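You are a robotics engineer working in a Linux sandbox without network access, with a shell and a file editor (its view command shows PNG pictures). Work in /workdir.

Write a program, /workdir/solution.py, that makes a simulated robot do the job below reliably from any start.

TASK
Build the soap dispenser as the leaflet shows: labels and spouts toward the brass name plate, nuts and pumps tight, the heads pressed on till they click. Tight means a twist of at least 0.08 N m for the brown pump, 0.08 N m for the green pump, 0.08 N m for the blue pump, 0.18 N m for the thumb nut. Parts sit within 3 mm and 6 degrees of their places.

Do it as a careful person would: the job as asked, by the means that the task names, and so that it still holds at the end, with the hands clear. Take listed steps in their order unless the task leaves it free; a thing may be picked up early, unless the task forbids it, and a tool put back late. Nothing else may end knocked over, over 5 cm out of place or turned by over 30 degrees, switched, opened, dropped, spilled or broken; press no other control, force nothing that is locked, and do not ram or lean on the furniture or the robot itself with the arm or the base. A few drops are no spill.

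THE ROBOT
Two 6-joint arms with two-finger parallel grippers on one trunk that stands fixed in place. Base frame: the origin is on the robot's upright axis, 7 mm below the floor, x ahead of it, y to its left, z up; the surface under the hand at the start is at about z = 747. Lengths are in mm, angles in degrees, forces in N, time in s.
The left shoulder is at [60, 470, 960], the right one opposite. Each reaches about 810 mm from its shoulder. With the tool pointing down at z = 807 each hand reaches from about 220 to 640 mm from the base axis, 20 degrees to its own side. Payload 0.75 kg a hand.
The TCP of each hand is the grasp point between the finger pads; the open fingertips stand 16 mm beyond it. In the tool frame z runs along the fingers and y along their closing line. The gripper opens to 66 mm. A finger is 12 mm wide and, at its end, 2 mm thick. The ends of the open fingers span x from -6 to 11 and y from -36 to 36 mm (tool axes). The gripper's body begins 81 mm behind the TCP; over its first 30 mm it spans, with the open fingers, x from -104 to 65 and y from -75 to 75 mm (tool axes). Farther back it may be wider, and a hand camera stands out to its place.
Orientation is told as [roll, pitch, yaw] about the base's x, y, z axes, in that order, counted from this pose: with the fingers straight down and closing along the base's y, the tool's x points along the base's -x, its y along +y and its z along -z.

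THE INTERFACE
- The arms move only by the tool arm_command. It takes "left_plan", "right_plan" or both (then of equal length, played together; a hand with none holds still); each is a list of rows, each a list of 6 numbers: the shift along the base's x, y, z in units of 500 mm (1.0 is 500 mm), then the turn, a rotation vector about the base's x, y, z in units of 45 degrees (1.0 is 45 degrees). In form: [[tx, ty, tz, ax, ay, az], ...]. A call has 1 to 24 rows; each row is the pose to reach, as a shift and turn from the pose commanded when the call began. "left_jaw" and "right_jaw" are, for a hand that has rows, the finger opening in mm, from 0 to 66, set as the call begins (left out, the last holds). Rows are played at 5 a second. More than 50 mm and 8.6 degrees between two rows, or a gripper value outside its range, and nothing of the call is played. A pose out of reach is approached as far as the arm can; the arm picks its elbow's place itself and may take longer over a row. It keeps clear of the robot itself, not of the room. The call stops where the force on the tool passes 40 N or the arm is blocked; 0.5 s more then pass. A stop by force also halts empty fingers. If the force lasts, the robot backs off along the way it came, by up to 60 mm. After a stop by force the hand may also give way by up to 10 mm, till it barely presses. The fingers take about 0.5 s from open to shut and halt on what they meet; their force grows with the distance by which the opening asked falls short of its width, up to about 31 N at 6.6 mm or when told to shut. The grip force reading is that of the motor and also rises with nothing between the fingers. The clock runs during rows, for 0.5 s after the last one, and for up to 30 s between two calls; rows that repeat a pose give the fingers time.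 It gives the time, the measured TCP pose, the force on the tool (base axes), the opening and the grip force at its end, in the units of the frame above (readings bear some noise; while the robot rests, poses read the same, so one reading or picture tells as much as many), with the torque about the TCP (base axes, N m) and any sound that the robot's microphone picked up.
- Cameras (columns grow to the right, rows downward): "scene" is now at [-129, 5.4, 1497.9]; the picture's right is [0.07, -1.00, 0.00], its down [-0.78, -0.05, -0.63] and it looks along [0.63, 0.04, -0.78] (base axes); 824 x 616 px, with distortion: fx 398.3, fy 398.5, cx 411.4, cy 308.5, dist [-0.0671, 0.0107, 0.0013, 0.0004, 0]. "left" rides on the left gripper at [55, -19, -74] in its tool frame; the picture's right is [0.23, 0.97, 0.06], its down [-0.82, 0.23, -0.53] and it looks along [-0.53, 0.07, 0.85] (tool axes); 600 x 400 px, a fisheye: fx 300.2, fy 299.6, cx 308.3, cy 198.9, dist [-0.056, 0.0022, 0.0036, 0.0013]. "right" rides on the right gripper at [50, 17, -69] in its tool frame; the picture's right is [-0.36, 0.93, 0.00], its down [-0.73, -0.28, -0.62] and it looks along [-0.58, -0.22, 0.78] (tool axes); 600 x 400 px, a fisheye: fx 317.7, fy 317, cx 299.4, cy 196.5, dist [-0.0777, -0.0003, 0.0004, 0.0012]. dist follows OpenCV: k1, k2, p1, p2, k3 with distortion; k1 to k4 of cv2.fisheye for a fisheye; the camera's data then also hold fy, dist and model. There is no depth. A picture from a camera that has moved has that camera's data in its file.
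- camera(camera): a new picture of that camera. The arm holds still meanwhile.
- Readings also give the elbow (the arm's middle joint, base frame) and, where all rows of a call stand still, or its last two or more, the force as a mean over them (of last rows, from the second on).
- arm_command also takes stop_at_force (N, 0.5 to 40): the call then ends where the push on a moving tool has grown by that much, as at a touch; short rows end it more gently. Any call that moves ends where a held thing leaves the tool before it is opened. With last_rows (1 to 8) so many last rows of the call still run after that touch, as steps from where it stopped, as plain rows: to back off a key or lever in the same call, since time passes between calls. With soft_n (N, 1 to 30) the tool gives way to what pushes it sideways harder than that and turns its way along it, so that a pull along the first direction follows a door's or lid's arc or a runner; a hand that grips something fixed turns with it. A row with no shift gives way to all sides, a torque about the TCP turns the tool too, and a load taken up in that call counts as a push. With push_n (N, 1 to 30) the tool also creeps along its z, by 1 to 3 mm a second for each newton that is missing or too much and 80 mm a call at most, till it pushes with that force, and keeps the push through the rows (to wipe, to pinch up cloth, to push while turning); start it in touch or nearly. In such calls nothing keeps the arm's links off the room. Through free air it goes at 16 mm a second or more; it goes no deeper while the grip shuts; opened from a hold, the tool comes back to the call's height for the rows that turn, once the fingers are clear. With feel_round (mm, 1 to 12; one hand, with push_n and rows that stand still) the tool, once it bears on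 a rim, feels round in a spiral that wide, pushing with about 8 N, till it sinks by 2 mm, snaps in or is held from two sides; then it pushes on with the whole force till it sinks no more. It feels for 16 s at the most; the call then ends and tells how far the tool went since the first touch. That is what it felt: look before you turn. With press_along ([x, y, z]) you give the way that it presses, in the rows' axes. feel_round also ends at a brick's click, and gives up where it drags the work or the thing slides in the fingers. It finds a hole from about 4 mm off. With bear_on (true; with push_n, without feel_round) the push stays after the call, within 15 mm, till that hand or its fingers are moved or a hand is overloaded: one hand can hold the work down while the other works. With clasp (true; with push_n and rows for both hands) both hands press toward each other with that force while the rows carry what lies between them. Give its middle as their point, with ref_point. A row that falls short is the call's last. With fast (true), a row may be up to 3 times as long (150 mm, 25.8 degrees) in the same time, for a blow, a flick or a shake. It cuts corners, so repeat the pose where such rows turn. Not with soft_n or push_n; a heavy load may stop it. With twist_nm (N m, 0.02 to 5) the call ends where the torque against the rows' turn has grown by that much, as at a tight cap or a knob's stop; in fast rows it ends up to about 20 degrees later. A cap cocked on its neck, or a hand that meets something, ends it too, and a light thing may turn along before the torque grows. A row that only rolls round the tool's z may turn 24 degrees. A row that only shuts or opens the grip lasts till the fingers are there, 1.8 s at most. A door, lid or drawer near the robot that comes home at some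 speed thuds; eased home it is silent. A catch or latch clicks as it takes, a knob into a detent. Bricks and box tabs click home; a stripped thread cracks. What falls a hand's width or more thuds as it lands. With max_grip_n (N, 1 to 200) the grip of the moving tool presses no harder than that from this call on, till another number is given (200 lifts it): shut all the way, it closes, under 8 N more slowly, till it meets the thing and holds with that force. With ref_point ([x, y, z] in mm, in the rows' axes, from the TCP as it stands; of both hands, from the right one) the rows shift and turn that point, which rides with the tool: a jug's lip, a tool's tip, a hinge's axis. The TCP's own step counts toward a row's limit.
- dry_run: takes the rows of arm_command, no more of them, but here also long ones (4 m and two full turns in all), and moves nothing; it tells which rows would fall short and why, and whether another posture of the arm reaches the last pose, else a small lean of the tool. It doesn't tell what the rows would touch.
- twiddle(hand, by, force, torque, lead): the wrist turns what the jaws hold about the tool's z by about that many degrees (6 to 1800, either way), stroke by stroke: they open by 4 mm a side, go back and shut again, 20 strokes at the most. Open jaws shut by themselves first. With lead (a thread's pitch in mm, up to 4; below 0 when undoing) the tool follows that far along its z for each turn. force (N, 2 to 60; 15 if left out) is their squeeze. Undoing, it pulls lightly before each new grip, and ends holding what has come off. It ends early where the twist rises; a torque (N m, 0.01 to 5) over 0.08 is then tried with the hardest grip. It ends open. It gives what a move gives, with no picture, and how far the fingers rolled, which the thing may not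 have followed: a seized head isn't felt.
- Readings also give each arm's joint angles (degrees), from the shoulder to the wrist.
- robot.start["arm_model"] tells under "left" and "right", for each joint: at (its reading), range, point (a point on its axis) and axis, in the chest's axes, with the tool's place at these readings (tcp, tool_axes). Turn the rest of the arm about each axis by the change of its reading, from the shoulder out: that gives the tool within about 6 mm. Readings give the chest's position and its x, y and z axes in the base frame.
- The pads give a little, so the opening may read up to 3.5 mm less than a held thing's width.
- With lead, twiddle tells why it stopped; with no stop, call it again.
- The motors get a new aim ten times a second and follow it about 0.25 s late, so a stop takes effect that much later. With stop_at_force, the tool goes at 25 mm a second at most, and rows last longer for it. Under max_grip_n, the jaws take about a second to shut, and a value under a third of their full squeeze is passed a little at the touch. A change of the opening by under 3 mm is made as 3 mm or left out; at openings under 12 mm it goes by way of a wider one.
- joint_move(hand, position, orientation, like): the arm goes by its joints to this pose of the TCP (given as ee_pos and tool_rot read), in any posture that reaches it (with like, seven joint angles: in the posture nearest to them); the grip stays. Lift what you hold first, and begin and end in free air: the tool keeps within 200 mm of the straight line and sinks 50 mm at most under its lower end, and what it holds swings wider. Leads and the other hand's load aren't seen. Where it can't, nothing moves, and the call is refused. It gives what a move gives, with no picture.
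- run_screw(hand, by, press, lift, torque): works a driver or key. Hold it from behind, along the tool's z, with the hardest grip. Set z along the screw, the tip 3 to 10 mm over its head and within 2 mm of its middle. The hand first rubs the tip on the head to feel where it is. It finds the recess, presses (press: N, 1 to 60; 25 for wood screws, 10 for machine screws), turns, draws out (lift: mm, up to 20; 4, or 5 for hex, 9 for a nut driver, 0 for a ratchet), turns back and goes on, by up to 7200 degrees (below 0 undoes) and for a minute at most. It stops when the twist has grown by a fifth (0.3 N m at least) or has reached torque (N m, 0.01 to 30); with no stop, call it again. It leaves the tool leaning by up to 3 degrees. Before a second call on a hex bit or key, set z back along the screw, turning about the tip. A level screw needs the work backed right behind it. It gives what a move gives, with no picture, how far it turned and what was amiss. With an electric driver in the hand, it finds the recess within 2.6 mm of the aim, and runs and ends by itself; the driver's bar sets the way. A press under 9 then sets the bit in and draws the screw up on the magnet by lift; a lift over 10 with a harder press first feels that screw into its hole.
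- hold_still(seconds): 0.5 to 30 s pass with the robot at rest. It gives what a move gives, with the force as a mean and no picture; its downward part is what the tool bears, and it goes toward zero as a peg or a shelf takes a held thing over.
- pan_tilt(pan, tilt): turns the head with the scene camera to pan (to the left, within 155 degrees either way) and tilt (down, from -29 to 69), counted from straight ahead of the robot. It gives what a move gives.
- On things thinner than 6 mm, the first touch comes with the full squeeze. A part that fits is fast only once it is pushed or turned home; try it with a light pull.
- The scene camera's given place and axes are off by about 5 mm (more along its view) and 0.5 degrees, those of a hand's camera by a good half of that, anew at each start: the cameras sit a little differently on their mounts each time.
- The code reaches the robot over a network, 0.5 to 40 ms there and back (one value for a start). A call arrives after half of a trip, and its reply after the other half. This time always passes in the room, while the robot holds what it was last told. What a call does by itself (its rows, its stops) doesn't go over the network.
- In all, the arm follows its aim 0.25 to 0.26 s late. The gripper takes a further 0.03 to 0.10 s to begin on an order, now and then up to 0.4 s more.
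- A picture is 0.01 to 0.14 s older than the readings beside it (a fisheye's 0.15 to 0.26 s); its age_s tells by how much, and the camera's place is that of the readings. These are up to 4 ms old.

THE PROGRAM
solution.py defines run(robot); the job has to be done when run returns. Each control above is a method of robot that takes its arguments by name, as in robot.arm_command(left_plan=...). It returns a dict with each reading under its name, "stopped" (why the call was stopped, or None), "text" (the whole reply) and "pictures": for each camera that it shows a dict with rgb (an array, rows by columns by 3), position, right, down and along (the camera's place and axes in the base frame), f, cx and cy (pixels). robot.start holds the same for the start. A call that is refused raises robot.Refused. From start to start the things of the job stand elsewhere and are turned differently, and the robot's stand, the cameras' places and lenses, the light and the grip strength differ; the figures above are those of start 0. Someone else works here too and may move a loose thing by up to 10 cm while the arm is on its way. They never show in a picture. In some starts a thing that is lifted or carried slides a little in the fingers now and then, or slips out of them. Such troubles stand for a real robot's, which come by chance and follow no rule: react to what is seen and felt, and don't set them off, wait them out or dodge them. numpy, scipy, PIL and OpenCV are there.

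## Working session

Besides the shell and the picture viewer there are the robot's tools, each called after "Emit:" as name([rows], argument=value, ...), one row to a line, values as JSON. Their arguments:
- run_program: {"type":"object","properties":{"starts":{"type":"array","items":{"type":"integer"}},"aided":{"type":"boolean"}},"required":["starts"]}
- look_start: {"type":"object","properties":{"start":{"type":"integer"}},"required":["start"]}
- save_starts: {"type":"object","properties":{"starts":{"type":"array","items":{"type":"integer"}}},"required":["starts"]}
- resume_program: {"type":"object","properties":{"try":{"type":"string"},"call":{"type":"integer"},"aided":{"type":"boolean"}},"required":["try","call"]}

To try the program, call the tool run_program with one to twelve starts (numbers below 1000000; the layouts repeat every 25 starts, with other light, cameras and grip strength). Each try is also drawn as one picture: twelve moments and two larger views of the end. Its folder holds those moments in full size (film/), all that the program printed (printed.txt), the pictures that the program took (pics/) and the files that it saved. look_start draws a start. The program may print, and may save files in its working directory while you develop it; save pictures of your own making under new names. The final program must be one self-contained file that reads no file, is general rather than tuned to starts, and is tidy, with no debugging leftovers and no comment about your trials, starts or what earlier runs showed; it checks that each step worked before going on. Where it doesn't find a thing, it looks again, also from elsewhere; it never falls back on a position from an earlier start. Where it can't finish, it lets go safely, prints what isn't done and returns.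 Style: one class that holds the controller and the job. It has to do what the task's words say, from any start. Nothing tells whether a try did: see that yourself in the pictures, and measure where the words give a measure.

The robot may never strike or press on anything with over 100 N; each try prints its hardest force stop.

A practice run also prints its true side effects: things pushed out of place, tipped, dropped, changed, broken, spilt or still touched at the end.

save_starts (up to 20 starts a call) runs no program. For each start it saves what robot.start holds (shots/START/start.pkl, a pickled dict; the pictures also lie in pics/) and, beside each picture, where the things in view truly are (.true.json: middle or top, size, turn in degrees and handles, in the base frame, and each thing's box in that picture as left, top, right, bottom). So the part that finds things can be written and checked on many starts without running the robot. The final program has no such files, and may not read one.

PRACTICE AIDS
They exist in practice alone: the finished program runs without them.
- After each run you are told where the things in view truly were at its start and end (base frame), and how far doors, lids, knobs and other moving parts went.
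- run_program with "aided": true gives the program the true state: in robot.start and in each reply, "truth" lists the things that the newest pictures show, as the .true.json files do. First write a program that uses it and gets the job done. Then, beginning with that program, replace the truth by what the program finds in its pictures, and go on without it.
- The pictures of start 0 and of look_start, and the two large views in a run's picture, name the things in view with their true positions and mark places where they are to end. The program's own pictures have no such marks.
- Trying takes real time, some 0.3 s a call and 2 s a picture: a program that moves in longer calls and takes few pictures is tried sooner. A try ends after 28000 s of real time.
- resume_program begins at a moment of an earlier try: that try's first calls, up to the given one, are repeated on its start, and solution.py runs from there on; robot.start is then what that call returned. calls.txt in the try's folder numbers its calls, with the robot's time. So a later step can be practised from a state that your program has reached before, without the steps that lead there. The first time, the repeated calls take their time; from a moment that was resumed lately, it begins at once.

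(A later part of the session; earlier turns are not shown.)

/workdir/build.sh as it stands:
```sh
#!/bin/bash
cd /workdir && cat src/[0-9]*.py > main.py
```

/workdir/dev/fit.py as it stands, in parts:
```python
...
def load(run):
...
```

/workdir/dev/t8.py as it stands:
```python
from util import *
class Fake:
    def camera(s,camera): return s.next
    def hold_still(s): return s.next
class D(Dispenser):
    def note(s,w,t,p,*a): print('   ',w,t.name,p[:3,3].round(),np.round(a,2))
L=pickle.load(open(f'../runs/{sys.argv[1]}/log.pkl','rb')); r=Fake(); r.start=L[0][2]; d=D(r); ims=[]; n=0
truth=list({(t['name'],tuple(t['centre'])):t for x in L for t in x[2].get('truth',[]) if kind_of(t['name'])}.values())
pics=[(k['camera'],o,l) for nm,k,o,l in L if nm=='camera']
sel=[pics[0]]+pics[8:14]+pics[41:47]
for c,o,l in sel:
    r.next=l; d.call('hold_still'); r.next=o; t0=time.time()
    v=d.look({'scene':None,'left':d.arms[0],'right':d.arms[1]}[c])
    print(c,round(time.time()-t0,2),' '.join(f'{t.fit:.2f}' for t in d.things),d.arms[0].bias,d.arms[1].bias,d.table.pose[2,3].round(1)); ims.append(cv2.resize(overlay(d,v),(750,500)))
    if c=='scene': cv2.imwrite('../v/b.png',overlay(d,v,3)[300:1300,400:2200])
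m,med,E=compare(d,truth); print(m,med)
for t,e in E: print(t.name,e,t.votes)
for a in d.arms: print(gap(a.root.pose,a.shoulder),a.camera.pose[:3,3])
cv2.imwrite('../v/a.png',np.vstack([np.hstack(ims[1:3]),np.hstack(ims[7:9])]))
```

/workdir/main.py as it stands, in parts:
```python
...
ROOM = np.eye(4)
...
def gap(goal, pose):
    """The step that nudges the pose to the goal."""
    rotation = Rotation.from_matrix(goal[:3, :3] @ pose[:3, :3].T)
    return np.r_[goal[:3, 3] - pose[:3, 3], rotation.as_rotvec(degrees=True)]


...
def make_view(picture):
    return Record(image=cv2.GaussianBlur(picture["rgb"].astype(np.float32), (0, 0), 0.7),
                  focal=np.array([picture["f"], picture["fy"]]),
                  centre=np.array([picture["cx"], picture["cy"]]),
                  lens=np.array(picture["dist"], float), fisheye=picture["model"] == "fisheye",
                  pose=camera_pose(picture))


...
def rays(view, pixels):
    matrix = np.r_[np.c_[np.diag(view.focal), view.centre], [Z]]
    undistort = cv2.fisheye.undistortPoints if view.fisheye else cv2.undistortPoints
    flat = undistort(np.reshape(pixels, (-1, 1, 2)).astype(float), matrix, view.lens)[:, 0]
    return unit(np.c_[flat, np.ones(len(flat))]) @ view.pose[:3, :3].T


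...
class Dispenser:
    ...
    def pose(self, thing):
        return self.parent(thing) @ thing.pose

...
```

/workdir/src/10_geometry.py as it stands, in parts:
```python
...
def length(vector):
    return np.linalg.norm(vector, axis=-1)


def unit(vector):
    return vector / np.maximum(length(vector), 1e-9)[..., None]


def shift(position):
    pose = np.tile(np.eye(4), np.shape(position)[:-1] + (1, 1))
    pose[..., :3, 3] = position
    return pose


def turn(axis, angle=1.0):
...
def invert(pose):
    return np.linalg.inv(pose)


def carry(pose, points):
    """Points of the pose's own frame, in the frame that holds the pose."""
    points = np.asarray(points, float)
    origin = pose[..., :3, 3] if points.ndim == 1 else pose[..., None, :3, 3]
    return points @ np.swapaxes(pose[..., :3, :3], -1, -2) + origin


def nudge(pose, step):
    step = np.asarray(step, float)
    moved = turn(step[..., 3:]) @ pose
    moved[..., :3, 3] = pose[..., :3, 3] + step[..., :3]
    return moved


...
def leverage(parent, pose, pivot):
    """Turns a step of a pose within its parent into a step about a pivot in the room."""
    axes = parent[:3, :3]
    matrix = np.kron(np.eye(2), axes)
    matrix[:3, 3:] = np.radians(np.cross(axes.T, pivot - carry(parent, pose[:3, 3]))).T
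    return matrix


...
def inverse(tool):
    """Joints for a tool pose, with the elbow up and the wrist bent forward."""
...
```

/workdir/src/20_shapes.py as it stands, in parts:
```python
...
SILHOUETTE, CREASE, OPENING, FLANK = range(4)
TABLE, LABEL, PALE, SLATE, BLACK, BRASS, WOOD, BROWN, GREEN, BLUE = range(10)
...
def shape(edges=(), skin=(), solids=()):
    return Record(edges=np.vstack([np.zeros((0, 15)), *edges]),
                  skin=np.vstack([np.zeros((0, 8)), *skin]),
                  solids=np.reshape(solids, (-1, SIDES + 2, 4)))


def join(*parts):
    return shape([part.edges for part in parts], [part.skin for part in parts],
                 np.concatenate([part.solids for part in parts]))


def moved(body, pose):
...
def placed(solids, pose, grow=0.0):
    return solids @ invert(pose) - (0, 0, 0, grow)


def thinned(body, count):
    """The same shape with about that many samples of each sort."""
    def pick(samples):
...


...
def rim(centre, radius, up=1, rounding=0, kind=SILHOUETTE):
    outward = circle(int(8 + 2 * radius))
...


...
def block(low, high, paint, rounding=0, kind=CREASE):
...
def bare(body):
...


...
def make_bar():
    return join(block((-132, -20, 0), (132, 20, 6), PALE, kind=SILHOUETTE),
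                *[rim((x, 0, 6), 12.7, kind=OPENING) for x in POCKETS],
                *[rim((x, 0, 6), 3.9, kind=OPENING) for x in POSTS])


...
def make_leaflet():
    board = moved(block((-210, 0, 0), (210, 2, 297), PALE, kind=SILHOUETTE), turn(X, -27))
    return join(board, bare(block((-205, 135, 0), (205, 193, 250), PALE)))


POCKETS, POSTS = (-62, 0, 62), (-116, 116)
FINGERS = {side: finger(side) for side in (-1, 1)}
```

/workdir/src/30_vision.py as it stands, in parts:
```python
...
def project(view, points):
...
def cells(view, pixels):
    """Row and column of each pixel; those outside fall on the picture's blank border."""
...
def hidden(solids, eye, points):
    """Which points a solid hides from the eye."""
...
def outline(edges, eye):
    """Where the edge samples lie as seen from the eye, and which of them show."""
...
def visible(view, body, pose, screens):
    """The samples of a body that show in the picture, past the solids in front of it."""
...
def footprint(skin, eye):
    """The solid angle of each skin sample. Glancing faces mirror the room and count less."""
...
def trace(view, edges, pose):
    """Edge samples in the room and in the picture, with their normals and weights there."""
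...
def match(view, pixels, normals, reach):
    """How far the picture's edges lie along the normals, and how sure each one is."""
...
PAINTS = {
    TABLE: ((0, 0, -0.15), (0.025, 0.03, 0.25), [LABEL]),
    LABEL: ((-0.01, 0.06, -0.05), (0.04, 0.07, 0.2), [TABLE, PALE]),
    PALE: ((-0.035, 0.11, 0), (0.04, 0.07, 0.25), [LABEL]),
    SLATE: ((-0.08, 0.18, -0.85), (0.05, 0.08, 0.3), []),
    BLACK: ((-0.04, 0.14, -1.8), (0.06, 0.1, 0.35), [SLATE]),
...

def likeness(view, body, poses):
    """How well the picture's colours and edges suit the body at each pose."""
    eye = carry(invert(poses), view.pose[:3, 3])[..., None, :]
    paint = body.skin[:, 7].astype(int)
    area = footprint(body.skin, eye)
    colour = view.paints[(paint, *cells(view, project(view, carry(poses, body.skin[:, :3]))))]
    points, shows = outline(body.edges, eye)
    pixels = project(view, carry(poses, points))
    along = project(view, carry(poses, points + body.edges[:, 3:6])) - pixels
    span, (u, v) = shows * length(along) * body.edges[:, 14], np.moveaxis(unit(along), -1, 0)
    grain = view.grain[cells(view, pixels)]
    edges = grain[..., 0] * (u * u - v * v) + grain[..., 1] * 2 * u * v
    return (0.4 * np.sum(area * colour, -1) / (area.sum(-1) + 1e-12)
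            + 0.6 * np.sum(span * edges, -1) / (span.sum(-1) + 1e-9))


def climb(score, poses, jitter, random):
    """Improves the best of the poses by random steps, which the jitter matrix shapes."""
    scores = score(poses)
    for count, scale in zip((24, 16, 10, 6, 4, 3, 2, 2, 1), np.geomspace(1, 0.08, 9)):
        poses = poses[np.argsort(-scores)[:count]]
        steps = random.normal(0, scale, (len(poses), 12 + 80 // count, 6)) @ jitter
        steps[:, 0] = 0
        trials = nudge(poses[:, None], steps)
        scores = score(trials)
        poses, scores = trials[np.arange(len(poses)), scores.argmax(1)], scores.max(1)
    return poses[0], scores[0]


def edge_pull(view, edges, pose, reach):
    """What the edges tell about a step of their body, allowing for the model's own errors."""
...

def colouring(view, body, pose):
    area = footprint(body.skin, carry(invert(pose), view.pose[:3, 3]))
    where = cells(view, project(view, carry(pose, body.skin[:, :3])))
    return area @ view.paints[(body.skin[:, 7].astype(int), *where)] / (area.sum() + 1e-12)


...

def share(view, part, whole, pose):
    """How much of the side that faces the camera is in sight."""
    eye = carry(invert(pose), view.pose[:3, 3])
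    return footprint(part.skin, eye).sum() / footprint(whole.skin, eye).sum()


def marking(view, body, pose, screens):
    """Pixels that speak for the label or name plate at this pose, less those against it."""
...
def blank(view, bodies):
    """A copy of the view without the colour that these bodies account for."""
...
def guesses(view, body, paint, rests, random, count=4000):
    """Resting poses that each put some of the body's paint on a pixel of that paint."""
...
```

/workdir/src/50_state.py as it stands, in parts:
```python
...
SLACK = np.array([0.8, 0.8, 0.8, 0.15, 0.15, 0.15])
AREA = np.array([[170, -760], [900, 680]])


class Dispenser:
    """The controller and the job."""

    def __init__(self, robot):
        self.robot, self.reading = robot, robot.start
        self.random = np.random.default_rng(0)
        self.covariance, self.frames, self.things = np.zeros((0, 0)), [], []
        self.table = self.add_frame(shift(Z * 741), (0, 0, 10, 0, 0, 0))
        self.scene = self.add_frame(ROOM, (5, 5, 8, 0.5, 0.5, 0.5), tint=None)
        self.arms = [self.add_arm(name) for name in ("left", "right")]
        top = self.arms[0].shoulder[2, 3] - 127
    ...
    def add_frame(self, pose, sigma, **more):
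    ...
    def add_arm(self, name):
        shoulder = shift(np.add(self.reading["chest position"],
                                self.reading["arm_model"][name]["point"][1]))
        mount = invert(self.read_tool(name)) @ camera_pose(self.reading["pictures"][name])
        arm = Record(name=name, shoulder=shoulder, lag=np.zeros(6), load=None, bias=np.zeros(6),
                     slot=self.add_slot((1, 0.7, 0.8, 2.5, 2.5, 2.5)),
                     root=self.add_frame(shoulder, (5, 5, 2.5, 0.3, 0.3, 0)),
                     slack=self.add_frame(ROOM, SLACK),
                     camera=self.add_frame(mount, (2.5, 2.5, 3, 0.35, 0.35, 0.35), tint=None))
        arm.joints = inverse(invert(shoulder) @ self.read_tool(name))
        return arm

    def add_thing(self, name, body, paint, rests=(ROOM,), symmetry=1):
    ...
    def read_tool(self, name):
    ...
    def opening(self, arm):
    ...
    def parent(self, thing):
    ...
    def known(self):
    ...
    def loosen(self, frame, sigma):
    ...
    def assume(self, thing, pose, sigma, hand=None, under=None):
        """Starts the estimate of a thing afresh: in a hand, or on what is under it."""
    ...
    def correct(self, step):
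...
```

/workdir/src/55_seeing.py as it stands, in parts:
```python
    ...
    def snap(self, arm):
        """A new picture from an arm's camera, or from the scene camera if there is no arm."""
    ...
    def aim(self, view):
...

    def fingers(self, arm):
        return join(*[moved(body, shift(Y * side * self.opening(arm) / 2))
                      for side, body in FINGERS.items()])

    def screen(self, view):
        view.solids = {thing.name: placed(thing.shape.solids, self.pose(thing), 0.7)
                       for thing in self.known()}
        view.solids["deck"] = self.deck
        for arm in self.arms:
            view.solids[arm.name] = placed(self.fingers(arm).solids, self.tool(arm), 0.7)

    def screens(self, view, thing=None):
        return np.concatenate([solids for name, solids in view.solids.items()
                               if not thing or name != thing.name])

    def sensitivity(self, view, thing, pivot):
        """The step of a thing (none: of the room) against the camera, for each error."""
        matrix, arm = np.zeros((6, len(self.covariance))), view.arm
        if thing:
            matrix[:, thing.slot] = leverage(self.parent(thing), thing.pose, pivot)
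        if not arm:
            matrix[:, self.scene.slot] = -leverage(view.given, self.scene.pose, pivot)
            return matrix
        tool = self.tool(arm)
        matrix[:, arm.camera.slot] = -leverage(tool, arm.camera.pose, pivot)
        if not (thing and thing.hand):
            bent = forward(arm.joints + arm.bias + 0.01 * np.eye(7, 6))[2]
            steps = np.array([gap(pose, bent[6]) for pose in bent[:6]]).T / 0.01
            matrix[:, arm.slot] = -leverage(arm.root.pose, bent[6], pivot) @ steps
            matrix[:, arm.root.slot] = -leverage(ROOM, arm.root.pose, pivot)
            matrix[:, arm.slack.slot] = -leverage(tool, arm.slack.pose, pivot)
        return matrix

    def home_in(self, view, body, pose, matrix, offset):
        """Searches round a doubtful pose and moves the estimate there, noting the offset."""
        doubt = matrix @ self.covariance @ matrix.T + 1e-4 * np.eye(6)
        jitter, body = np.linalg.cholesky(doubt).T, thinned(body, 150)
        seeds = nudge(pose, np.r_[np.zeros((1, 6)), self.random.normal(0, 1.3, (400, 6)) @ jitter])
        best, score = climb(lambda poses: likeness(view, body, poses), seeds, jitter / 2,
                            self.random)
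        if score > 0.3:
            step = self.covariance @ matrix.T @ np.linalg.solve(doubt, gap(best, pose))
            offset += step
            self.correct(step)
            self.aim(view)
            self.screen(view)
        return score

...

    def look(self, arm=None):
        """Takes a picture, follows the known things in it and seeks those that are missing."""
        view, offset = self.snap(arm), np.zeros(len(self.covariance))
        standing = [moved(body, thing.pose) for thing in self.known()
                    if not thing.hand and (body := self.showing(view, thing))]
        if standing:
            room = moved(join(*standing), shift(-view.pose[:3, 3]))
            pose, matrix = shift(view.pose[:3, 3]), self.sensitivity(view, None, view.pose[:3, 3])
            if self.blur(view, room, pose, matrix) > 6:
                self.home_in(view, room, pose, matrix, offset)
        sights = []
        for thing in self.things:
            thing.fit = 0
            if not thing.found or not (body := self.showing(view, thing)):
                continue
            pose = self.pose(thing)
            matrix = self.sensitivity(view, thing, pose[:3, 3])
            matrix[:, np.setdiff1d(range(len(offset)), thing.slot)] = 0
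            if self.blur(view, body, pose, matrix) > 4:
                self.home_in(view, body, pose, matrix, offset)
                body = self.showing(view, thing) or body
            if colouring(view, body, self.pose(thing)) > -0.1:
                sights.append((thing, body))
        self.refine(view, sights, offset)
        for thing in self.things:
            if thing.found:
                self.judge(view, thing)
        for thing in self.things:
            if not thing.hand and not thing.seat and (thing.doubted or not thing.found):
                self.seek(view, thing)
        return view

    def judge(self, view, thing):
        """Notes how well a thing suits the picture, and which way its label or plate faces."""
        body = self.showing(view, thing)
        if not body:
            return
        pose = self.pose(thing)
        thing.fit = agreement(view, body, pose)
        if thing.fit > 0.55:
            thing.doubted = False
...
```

View /workdir/v/b.png

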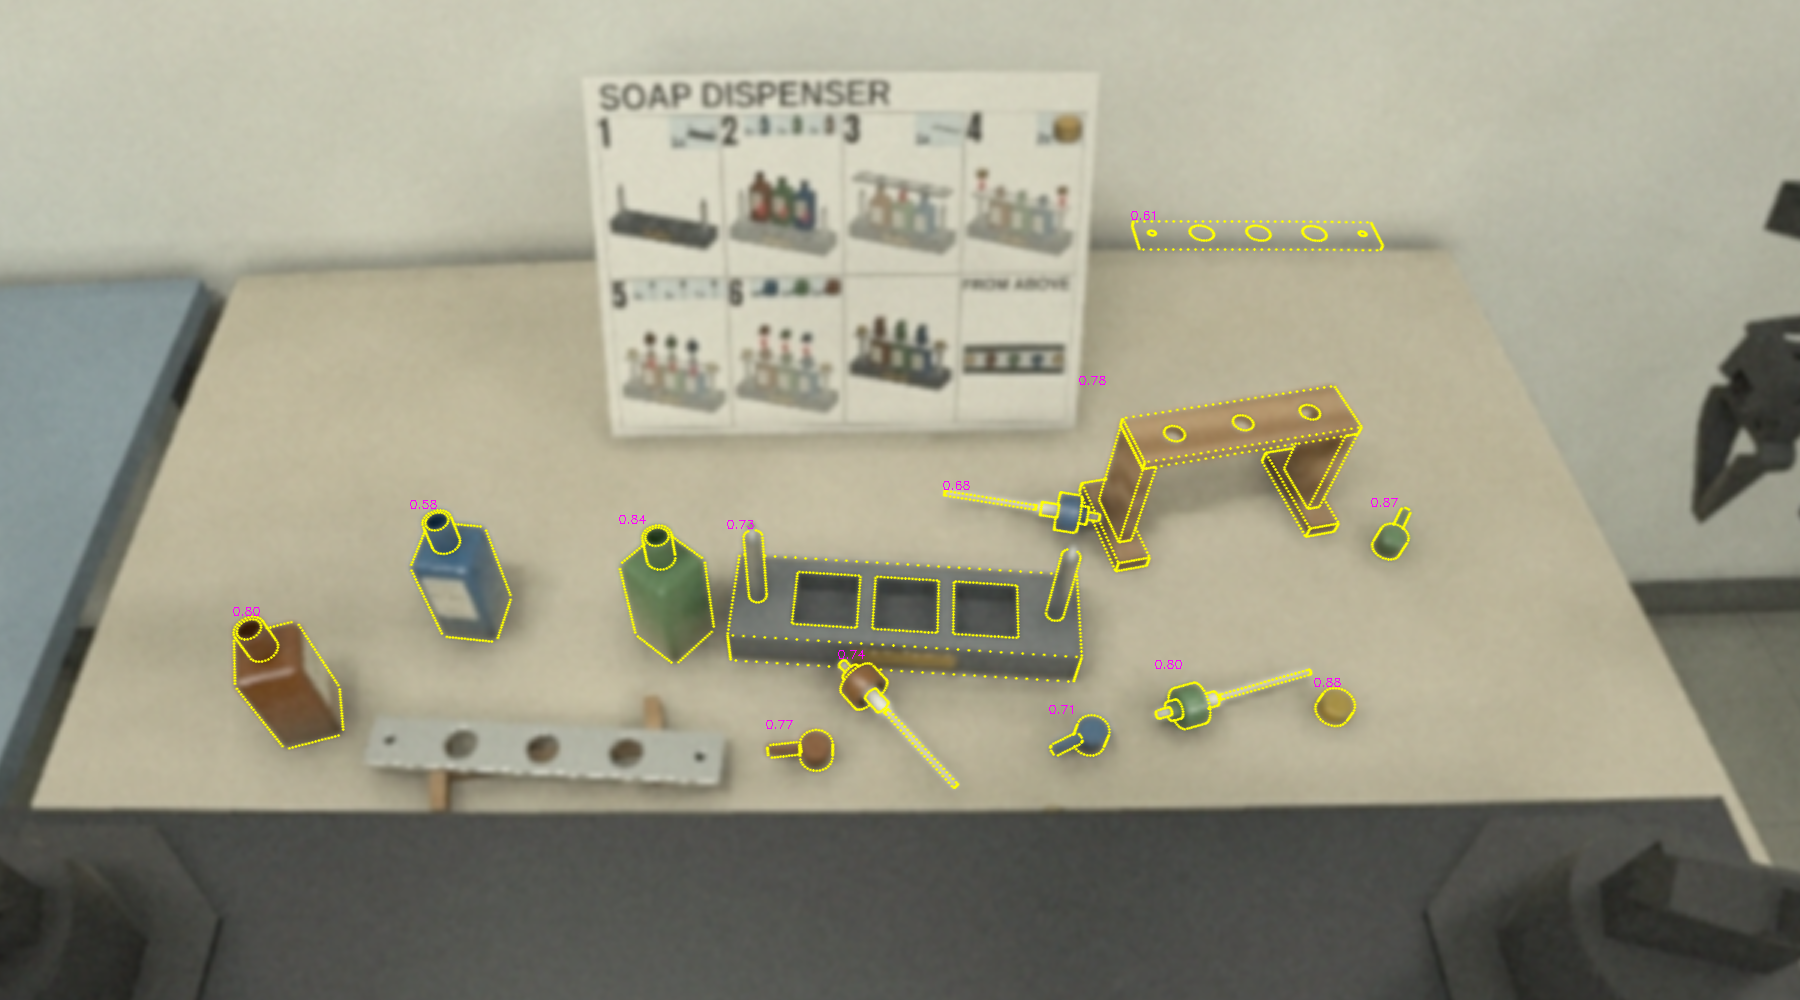

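View /workdir/v/a.png

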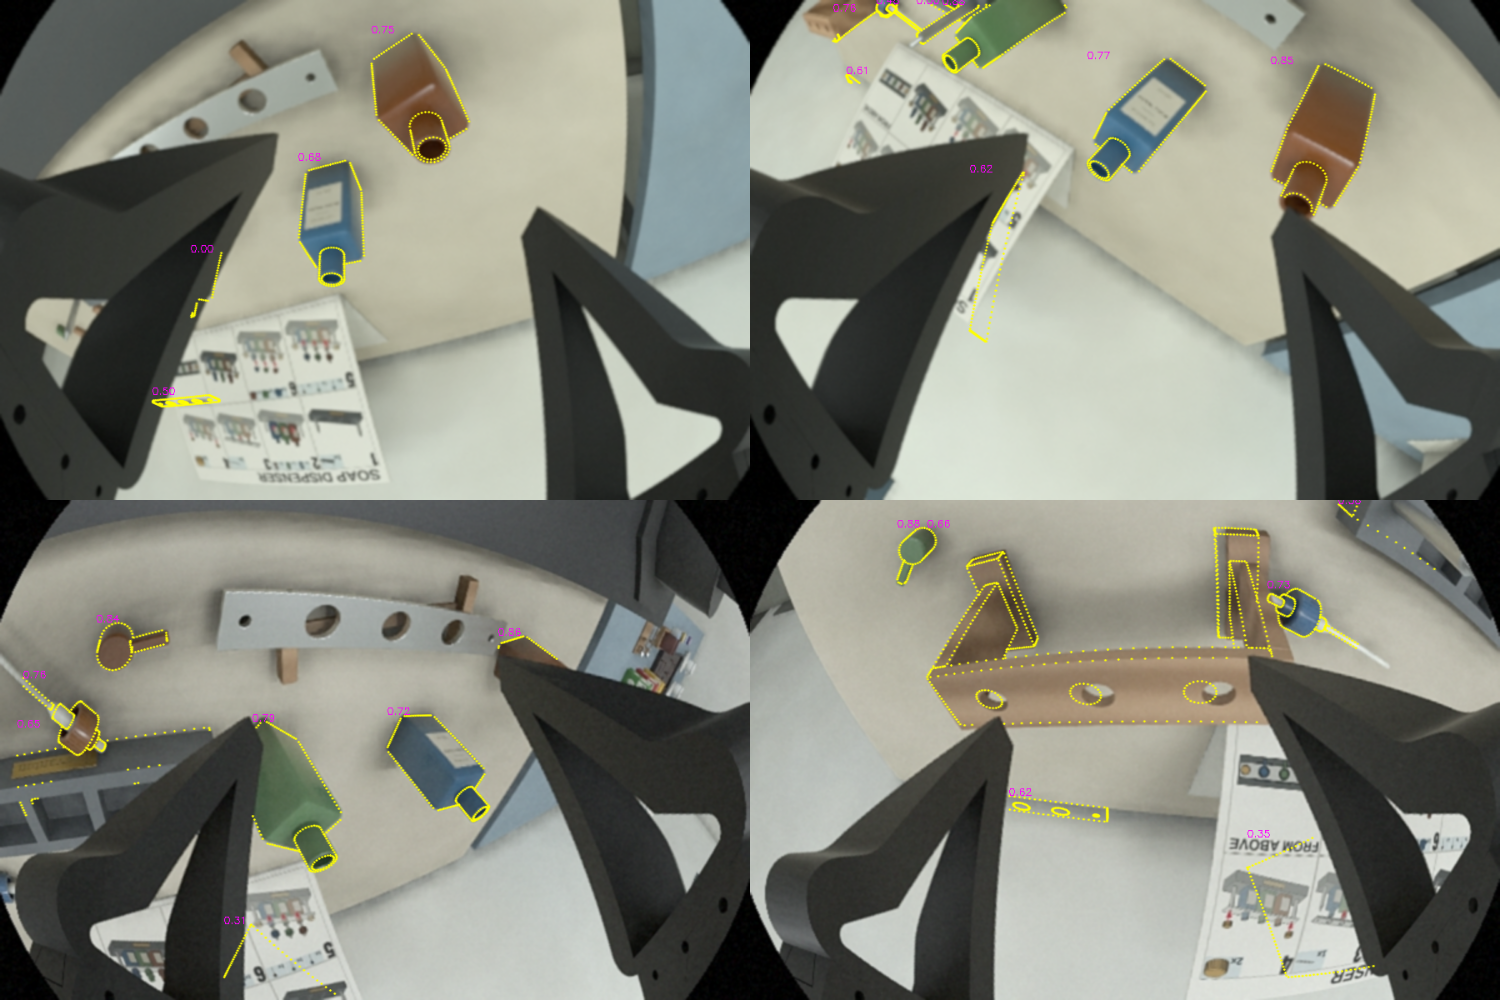

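```bash
cd /workdir/dev && cat > t9.py <<'E'
from util import *
D=pickle.load(open('cams.pkl','rb'))['005_start17']; L=pickle.load(open('../runs/005_start17/log.pkl','rb'))
v=make_view([o for n,k,o,l in L if n=='camera'][0]['pictures']['scene']); v.pose=D[0][1]
uv=(np.array([(584,76),(1100,71),(1078,428),(612,436)])+(400,300)+.5)/3-.5
r=rays(v,uv); F=shift([690,-18,739])@turn(Z,-89)
for k,z in enumerate((265,265,0,0)): print(carry(invert(F),v.pose[:3,3]+r[k]*(739+z-v.pose[2,3])/r[k,2]))
E
python t9.py
```

```text
[-209.03   57.38  265.  ]
[211.99  56.5  265.  ]
[215.2  -90.79   0.  ]
[-212.09  -91.13    0.  ]
```

```bash
cd /workdir && python - <<'E'
p='src/20_shapes.py'; s=open(p).read()
s=s.replace("(210, 2, 297), PALE, kind=SILHOUETTE), turn(X, -27))","(210, 2, 303), PALE, kind=SILHOUETTE), turn(X, -29.2))").replace("bare(block((-205, 135, 0), (205, 193, 250), PALE)))","shape(solids=block((-205, 140, 0), (205, 190, 230), PALE).solids))")
s=s.replace('''    return join(block((-132, -20, 0), (132, 20, 6), PALE, kind=SILHOUETTE),
                *[rim((x, 0, 6), 12.7, kind=OPENING) for x in POCKETS],
''','''    body = block((-132, -20, 0), (132, 20, 6), PALE, kind=SILHOUETTE)
    for x in POCKETS:
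        body.skin = body.skin[length(body.skin[:, :2] - (x, 0)) > 14]
    return join(body, *[rim((x, 0, 6), 12.7, kind=OPENING) for x in POCKETS],
''')
open(p,'w').write(s)
p='src/30_vision.py'; s=open(p).read()
i=s.index("def likeness"); j=s.index("def climb")
s=s[:i]+'''def likeness(view, body, paint, poses):
    """How well the picture suits the body at each pose: in colour, border and edges."""
    points, shows = outline(body.edges, carry(invert(poses), view.pose[:3, 3])[..., None, :])
    pixels = project(view, carry(poses, points))
    along = project(view, carry(poses, points + body.edges[:, 3:6])) - pixels
    span, (u, v) = shows * length(along) * body.edges[:, 14], np.moveaxis(unit(along), -1, 0)
    grain = view.grain[cells(view, pixels)]
    edges = grain[..., 0] * (u * u - v * v) + grain[..., 1] * 2 * u * v
    one, other = (view.paints[paint][cells(view, pixels + np.stack([-v, u], -1) * side)]
                  for side in (-2.5, 2.5))
    return (0.3 * colouring(view, body, poses)
            + np.sum(span * (0.5 * edges + 0.1 * abs(one - other)), -1) / (span.sum(-1) + 1e-9))


def colouring(view, body, poses):
    area = footprint(body.skin, carry(invert(poses), view.pose[:3, 3])[..., None, :])
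    where = cells(view, project(view, carry(poses, body.skin[:, :3])))
    evidence = view.paints[(body.skin[:, 7].astype(int), *where)]
    return np.sum(area * evidence, -1) / (area.sum(-1) + 1e-12)


'''+s[j:]
i=s.index("def colouring(view, body, pose):"); j=s.index("def share")
s=s[:i]+'''def fit_edges(view, body, pose, expected, doubt, screens):
    """Draws a pose onto the picture's edges, held loosely to the expected one."""
    part = visible(view, body, pose, screens)
    if trace(view, part.edges, pose)[3].sum() > 5:
        for reach in (2.5, 2, 1.5, 1.2, 1, 1, 1):
            weights, force = edge_pull(view, part.edges, pose, reach)
            pose = nudge(pose, np.linalg.solve(np.eye(6) + doubt @ weights,
                                               doubt @ force + gap(expected, pose)))
        part = visible(view, body, pose, screens)
    return Record(pose=pose, part=part, fit=agreement(view, part, pose),
                  share=share(view, part, body, pose))


def agreement(view, body, pose):
    """Near 1 where the visible samples find both their colour and their edges."""
    _, pixels, normals, weight = trace(view, body.edges, pose)
    if weight.sum() < 5:
        return 0
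    across = np.c_[normals[:, 1] ** 2 - normals[:, 0] ** 2, -2 * normals.prod(-1)]
    aligned = np.sum(unit(view.grain[cells(view, pixels)]) * across, -1) > 0.5
    edges = np.average(match(view, pixels, normals, 0.8)[1] * aligned, weights=weight)
    return edges * np.clip(0.6 + colouring(view, body, pose), 0, 1)


'''+s[j:]
s=s.replace('''    return poses[0], scores[0]
''','''    return poses[0]
''')
open(p,'w').write(s)
p='src/50_state.py'; s=open(p).read()
s=s.replace("AREA = np.array([[170, -760], [900, 680]])","AREA = np.array([[180, -760], [840, 680]])\nGOOD_FIT, POOR_FIT = 0.5, 0.3")
s=s.replace('''        arm.joints = inverse(invert(shoulder) @ self.read_tool(name))
''','''        arm.joints = inverse(invert(shoulder) @ self.read_tool(name))
        arm.fingers = self.add_frame(ROOM, np.zeros(6), name=name, paint=BLACK, hand=arm)
''')
open(p,'w').write(s)
p='src/55_seeing.py'; s=open(p).read()
i=s.index("    def fingers"); j=s.index("    def screens")
s=s[:i]+'''    def screen(self, view):
        for arm in self.arms:
            arm.fingers.shape = join(*[moved(body, shift(Y * side * self.opening(arm) / 2))
                                       for side, body in FINGERS.items()])
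        view.solids = {thing.name: placed(thing.shape.solids, self.pose(thing), 0.7)
                       for thing in self.known() + [arm.fingers for arm in self.arms]}
        view.solids["deck"] = self.deck

'''+s[j:]
s=s.replace('''        """The step of a thing (none: of the room) against the camera, for each error."""
        matrix, arm = np.zeros((6, len(self.covariance))), view.arm
        if thing:
            matrix[:, thing.slot] = leverage(self.parent(thing), thing.pose, pivot)
''','''        """The step of a thing against the camera, for each error in the estimate."""
        matrix, arm, pivot = np.zeros((6, len(self.covariance))), view.arm, self.pose(thing)[:3, 3]
        matrix[:, thing.slot] = leverage(self.parent(thing), thing.pose, pivot)
''').replace("def sensitivity(self, view, thing, pivot)","def sensitivity(self, view, thing)").replace("if not (thing and thing.hand):","if not thing.hand:")
i=s.index("    def home_in")
s=s[:i]+'''    def look(self, arm=None):
        """Takes a picture, follows the known things in it and seeks those that are missing."""
        view = self.snap(arm)
        if arm and not arm.load and self.opening(arm) > 15:
            self.follow(view, arm.fingers)
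        sizes = {}
        for thing in self.known():
            thing.fit = 0
            if thing.hand in (None, arm):
                part = visible(view, thing.shape, self.pose(thing), self.screens(view, thing))
                sizes[thing.name] = trace(view, part.edges, self.pose(thing))[3].sum()
        for thing in sorted(self.known(), key=lambda thing: -sizes.get(thing.name, 0)):
            if sizes.get(thing.name, 0) > 8:
                self.judge(view, thing, self.follow(view, thing))
        for thing in self.things:
            if not thing.hand and not thing.seat and (thing.doubted or not thing.found):
                self.seek(view, thing)
        return view

    def follow(self, view, thing):
        """Fits a thing near where it is expected. A good fit goes into the estimate."""
        pose, screens = self.pose(thing), self.screens(view, thing)
        matrix = self.sensitivity(view, thing)
        doubt = matrix @ self.covariance @ matrix.T + 0.4 ** 2 * np.eye(6)
        sighting = fit_edges(view, thing.shape, pose, pose, doubt, screens)
        spread = np.sqrt(np.trace(doubt[:3, :3])) / length(pose[:3, 3] - view.pose[:3, 3])
        if len(sighting.part.edges) and (sighting.fit < 0.65 or spread * view.focal[0] > 6):
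            doubt += np.diag([2.5, 2.5, 1, 1, 1, 3]) ** 2
            jitter, part = np.linalg.cholesky(doubt).T, thinned(sighting.part, 120)
            seeds = nudge(pose, self.random.normal(0, 1.2, (400, 6)) @ jitter)
            best = climb(lambda poses: likeness(view, part, thing.paint, poses), seeds,
                         jitter / 2, self.random)
            other = fit_edges(view, thing.shape, best, pose, doubt, screens)
            if other.fit > sighting.fit + 0.05:
                sighting = other
        sighting.fit *= sighting.share > 0.2 or thing.hand is not None
        if sighting.fit > GOOD_FIT:
            self.absorb(view, thing, sighting)
        elif np.trace(doubt[:3, :3]) > 12 ** 2:
            sighting.share = 0
        return sighting

    def absorb(self, view, thing, sighting):
        """The filter's update. A thing that is far from where it should be has been moved."""
        weights, force = edge_pull(view, sighting.part.edges, sighting.pose, 1)
        relative, offset = invert(view.pose) @ sighting.pose, np.zeros(len(self.covariance))
        for _ in range(4):
            matrix = self.sensitivity(view, thing)
            miss = gap(view.pose @ relative, self.pose(thing)) + matrix @ offset
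            doubt = matrix @ self.covariance @ matrix.T
            damping = np.linalg.inv(np.eye(6) + weights @ doubt)
            pull = damping @ (force + weights @ miss)
            if not offset.any() and pull @ doubt @ pull > 20 and thing.paint != BLACK:
                self.note("jump", thing, sighting.pose, pull @ doubt @ pull, *miss)
                self.loosen(thing, np.kron(np.eye(2), abs(self.parent(thing)[:3, :3].T))
                            @ abs(miss) * 2)
                continue
            step = self.covariance @ matrix.T @ pull
            self.correct(step - offset)
            self.aim(view)
            offset = step
        link = matrix @ self.covariance
        self.covariance -= link.T @ (damping @ weights + weights @ damping.T) / 2 @ link
        self.screen(view)

    def judge(self, view, thing, sighting):
        """Notes how well a thing suits the picture, and which way its label or plate faces."""
        thing.fit = sighting.fit
        if thing.fit < POOR_FIT and sighting.share > 0.6:
            thing.doubted = True
        if thing.fit > GOOD_FIT:
            thing.doubted = False
            turns = turn(Z, np.arange(len(thing.votes)) * 360 / len(thing.votes))
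            thing.votes += [marking(view, thing.shape, self.pose(thing) @ spin,
                                    self.screens(view, thing)) for spin in turns]
            best = thing.votes.argmax()
            thing.pose, thing.votes = thing.pose @ turns[best], np.roll(thing.votes, -best)

    def seek(self, view, thing):
        """Searches the table in the picture for a thing."""
        others = [other for other in self.known() if other is not thing and not other.doubted]
        blanked = blank(view, [(other.shape, self.pose(other), other.paint) for other in others
                               if other.paint in (thing.paint, *PAINTS[thing.paint][2])])
        screens = np.concatenate([self.deck] + [view.solids[other.name] for other in others])
        middle = thing.shape.skin[thing.shape.skin[:, 7] == thing.paint, :3].mean(0)
        size = length(thing.shape.skin[:, :3] - middle).mean()
        jitter = np.diag([2 + size / 10, 2 + size / 10, 0, 0, 0, min(500 / size, 30)])
        coarse = moved(thinned(thing.shape, 130), shift(-middle))
        rests = self.table.pose @ (thing.rests if thing.found else thing.rests[:1])
        seeds = guesses(blanked, thing.shape, thing.paint, rests, self.random) @ shift(middle)
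        seeds = seeds[in_area(seeds)]
        seeds = seeds[~hidden(screens, view.pose[:3, 3], seeds[:, :3, 3])][:1500]
        sightings = []
        while len(seeds) > 20 and len(sightings) < 3:
            pose = climb(lambda poses: likeness(blanked, coarse, thing.paint, poses) * in_area(poses),
                         seeds, jitter, self.random)
            seeds = seeds[length(seeds[:, :3, 3] - pose[:3, 3]) > 20 + size]
            pose = pose @ shift(-middle)
            sighting = fit_edges(blanked, thing.shape, pose, pose, np.diag([5, 5, 3, 1, 1, 5]) ** 2,
                                 self.screens(view, thing))
            sighting.start, sighting.fit = pose, sighting.fit * min(0.5 + sighting.share, 1)
            self.note("seek", thing, pose, sighting.fit, sighting.share)
            sightings.append(sighting)
            if sighting.fit > 0.7:
                break
        best = max(sightings, key=lambda sighting: sighting.fit, default=None)
        if best and best.fit > GOOD_FIT and best.share > 0.4:
            self.assume(thing, best.start, (30, 30, 0.3, 0.2, 0.2, 15), under=self.table)
            thing.votes[:] = 0
            self.absorb(view, thing, best)
            self.judge(view, thing, best)

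    def note(self, *what):
        pass

'''
open(p,'w').write(s)
p='src/50_state.py'; s=open(p).read()
s=s.replace('''

class Dispenser:''','''

def in_area(poses):
    return np.all((poses[..., :2, 3] > AREA[0]) & (poses[..., :2, 3] < AREA[1]), -1)


class Dispenser:''')
open(p,'w').write(s)
E
./build.sh; cd dev; python t8.py 005_start17
```

```text
    seek leaflet [854. 424. 741.] [0.1  0.28]
    seek leaflet [888. -10. 741.] [0.57 0.26]
    seek leaflet [843. 579. 741.] [0.07 0.34]
    seek base [383. -59. 741.] [0.77 0.96]
    seek pump stand [ 505. -329.  734.] [0.6  0.82]
    seek pump stand [ 465. -231.  734.] [0.06 0.59]
    seek pump stand [220. 336. 734.] [0.05 0.51]
    seek lock bar [265. 207. 749.] [0.78 1.  ]
    seek brown bottle [302. 397. 734.] [0.7  0.89]
    seek brown bottle [262. 359. 734.] [0.19 0.83]
    seek brown bottle [326. 423. 734.] [0.16 0.92]
    seek green bottle [384. 122. 734.] [0.75 0.88]
    seek blue bottle [397. 284. 733.] [0.69 0.89]
    seek blue bottle [246. 660. 733.] [0.09 0.91]
    seek blue bottle [674. 680. 733.] [0.13 0.96]
    seek brown pump [318. -34. 749.] [0.67 0.9 ]
    seek brown pump [797. -18. 749.] [0.37 1.  ]
    seek brown pump [272.  18. 749.] [0.18 0.88]
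    seek green pump [ 309. -284.  749.] [0.67 0.88]
    seek green pump [ 475. -488.  749.] [0.28 0.72]
    seek green pump [800.  12. 749.] [0.36 1.  ]
    seek blue pump [ 501. -196.  749.] [0.59 1.  ]
    seek blue pump [790. 680. 749.] [0.16 0.74]
    seek blue pump [ 289. -190.  749.] [0.12 1.  ]
    seek brown head [272.   7. 733.] [0.68 1.  ]
    seek brown head [238. 284. 733.] [0.18 0.96]
    seek brown head [699. -52. 733.] [0.22 0.94]
    seek green head [ 474. -486.  733.] [0.78 0.95]
    seek blue head [ 285. -199.  733.] [0.75 0.99]
    seek first nut [ 310. -395.  733.] [0.88 1.  ]
    seek second nut [348. -54. 733.] [0.   0.57]
scene 4.86 0.00 0.77 0.60 0.78 0.70 0.75 0.69 0.67 0.67 0.59 0.68 0.78 0.75 0.88 0.00 [0. 0. 0. 0. 0. 0.] [0. 0. 0. 0. 0. 0.] 733.0
    seek leaflet [612. -26. 737.] [0.68 0.99]
    seek leaflet [909. 270. 737.] [0.24 0.2 ]
    seek leaflet [ 737. -312.  737.] [0.37 0.98]
left 1.1 0.68 0.00 0.00 0.81 0.65 0.00 0.74 0.00 0.00 0.00 0.00 0.00 0.00 0.00 0.00 [ 0.52 -0.36  0.14 -2.75 -2.3  -4.07] [0. 0. 0. 0. 0. 0.] 736.1
left 0.39 0.84 0.00 0.00 0.75 0.77 0.79 0.83 0.00 0.00 0.69 0.00 0.00 0.00 0.00 0.00 [ 0.53 -0.51 -0.02 -2.94 -1.77 -3.97] [0. 0. 0. 0. 0. 0.] 737.5
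    jump leaflet [612. -23. 742.] [22.68  2.39  0.62  4.36 -0.82  0.23 -0.83]
left 0.62 0.72 0.64 0.00 0.59 0.87 0.72 0.82 0.00 0.00 0.00 0.00 0.00 0.00 0.00 0.00 [ 1.06 -0.49  0.3  -3.12 -2.5  -3.45] [0. 0. 0. 0. 0. 0.] 735.9
    seek second nut [ 213. -166.  736.] [0.64 1.  ]
    seek second nut [348. -70. 736.] [0.   0.46]
    seek second nut [351. -36. 736.] [0.   0.31]
left 1.07 0.00 0.80 0.00 0.00 0.00 0.00 0.00 0.64 0.63 0.72 0.61 0.00 0.75 0.88 0.64 [ 1.13 -0.4   0.29 -3.13 -2.55 -3.4 ] [0. 0. 0. 0. 0. 0.] 735.7
left 0.56 0.86 0.83 0.68 0.00 0.00 0.00 0.00 0.69 0.64 0.72 0.00 0.77 0.00 0.89 0.59 [ 1.19 -0.47  0.41 -3.12 -2.63 -3.29] [0. 0. 0. 0. 0. 0.] 735.4
left 0.81 0.88 0.74 0.65 0.85 0.00 0.56 0.00 0.71 0.58 0.74 0.69 0.83 0.70 0.90 0.53 [ 1.13 -0.39  0.36 -3.05 -2.64 -3.43] [0. 0. 0. 0. 0. 0.] 735.1
right 0.71 0.86 0.81 0.00 0.76 0.00 0.68 0.83 0.67 0.00 0.00 0.73 0.00 0.00 0.00 0.00 [ 1.05 -0.33  0.37 -3.04 -2.67 -3.43] [-1.37 -0.02 -0.12  2.76  1.48 -2.08] 734.1
    jump pump stand [ 501. -338.  738.] [35.27 -8.1   0.69  3.67 -0.28  0.87 -1.27]
right 0.55 0.87 0.00 0.70 0.00 0.00 0.00 0.00 0.00 0.00 0.71 0.00 0.77 0.00 0.00 0.00 [ 0.87 -0.32  0.36 -3.05 -2.66 -3.4 ] [-0.7   0.02  0.12  1.39  0.74 -0.87] 733.9
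right 0.39 0.78 0.00 0.70 0.00 0.00 0.00 0.00 0.00 0.69 0.00 0.00 0.77 0.76 0.83 0.79 [ 0.89 -0.27  0.28 -3.05 -2.61 -3.42] [-0.75 -0.42  0.27  1.6   0.63 -1.23] 735.6
right 0.36 0.88 0.00 0.62 0.00 0.00 0.00 0.00 0.00 0.72 0.70 0.00 0.00 0.00 0.00 0.00 [ 0.93 -0.22  0.24 -3.06 -2.6  -3.39] [-0.91 -0.34  0.28  1.7   0.29 -1.45] 735.4
    jump base [384. -65. 735.] [44.95 -0.98  1.62 -0.53  0.76  1.95 -0.45]
right 0.5 0.86 0.76 0.00 0.76 0.75 0.76 0.76 0.59 0.00 0.00 0.79 0.00 0.00 0.00 0.87 [ 0.94 -0.17  0.16 -3.07 -2.55 -3.38] [-0.93 -0.46  0.08  1.86  0.49 -1.75] 736.2
    jump base [385. -65. 737.] [51.78  1.7  -0.21  1.15 -1.01 -2.07  0.01]
right 0.5 0.81 0.81 0.70 0.00 0.00 0.80 0.75 0.77 0.71 0.87 0.00 0.79 0.76 0.85 0.78 [ 0.95 -0.16  0.14 -3.07 -2.53 -3.38] [-0.91 -0.5   0.13  1.88  0.5  -1.75] 736.5
[] [ 4.85 -2.06 -2.44]
leaflet [ 5.91 -0.67 -0.08 -0.74] [0.]
base [ 0.21  0.65 -0.3   0.22] [435.51   0.  ]
pump stand [-0.52 -1.23  0.58 -0.94] [0.]
lock bar [ 0.28  1.64 -0.13 -0.46] [0. 0.]
brown bottle [ 0.91  2.12  0.1  -0.72] [  174.64     0.       0.   -2508.59]
green bottle [ 1.82  0.3  -0.43 -1.05] [  106.43     0.   -1445.47 -1079.61]
blue bottle [ 1.31  0.71 -0.29  0.37] [ 1912.05 -1047.34     0.       0.  ]
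brown pump [-0.2   1.13  0.39  0.  ] [0.]
green pump [-2.08  0.    0.03  0.  ] [0.]
blue pump [ 0.   -0.25  0.07  0.  ] [0.]
brown head [0.1  0.87 0.03 0.14] [0.]
green head [-0.95 -2.72 -0.17 -0.63] [0.]
blue head [-0.37 -0.36  0.    0.66] [0.]
first nut [-0.73 -0.98 -0.13 -0.  ] [988.33]
second nut [-0.64 -0.04  0.06 -0.  ] [1038.]
[-3.27  1.73 -0.1   0.09 -0.02 -0.  ] [ 44.66 -14.77 -68.41]
[ 5.41 -1.38 -0.24 -0.19  0.44 -0.  ] [ 49.79   8.48 -70.25]
```

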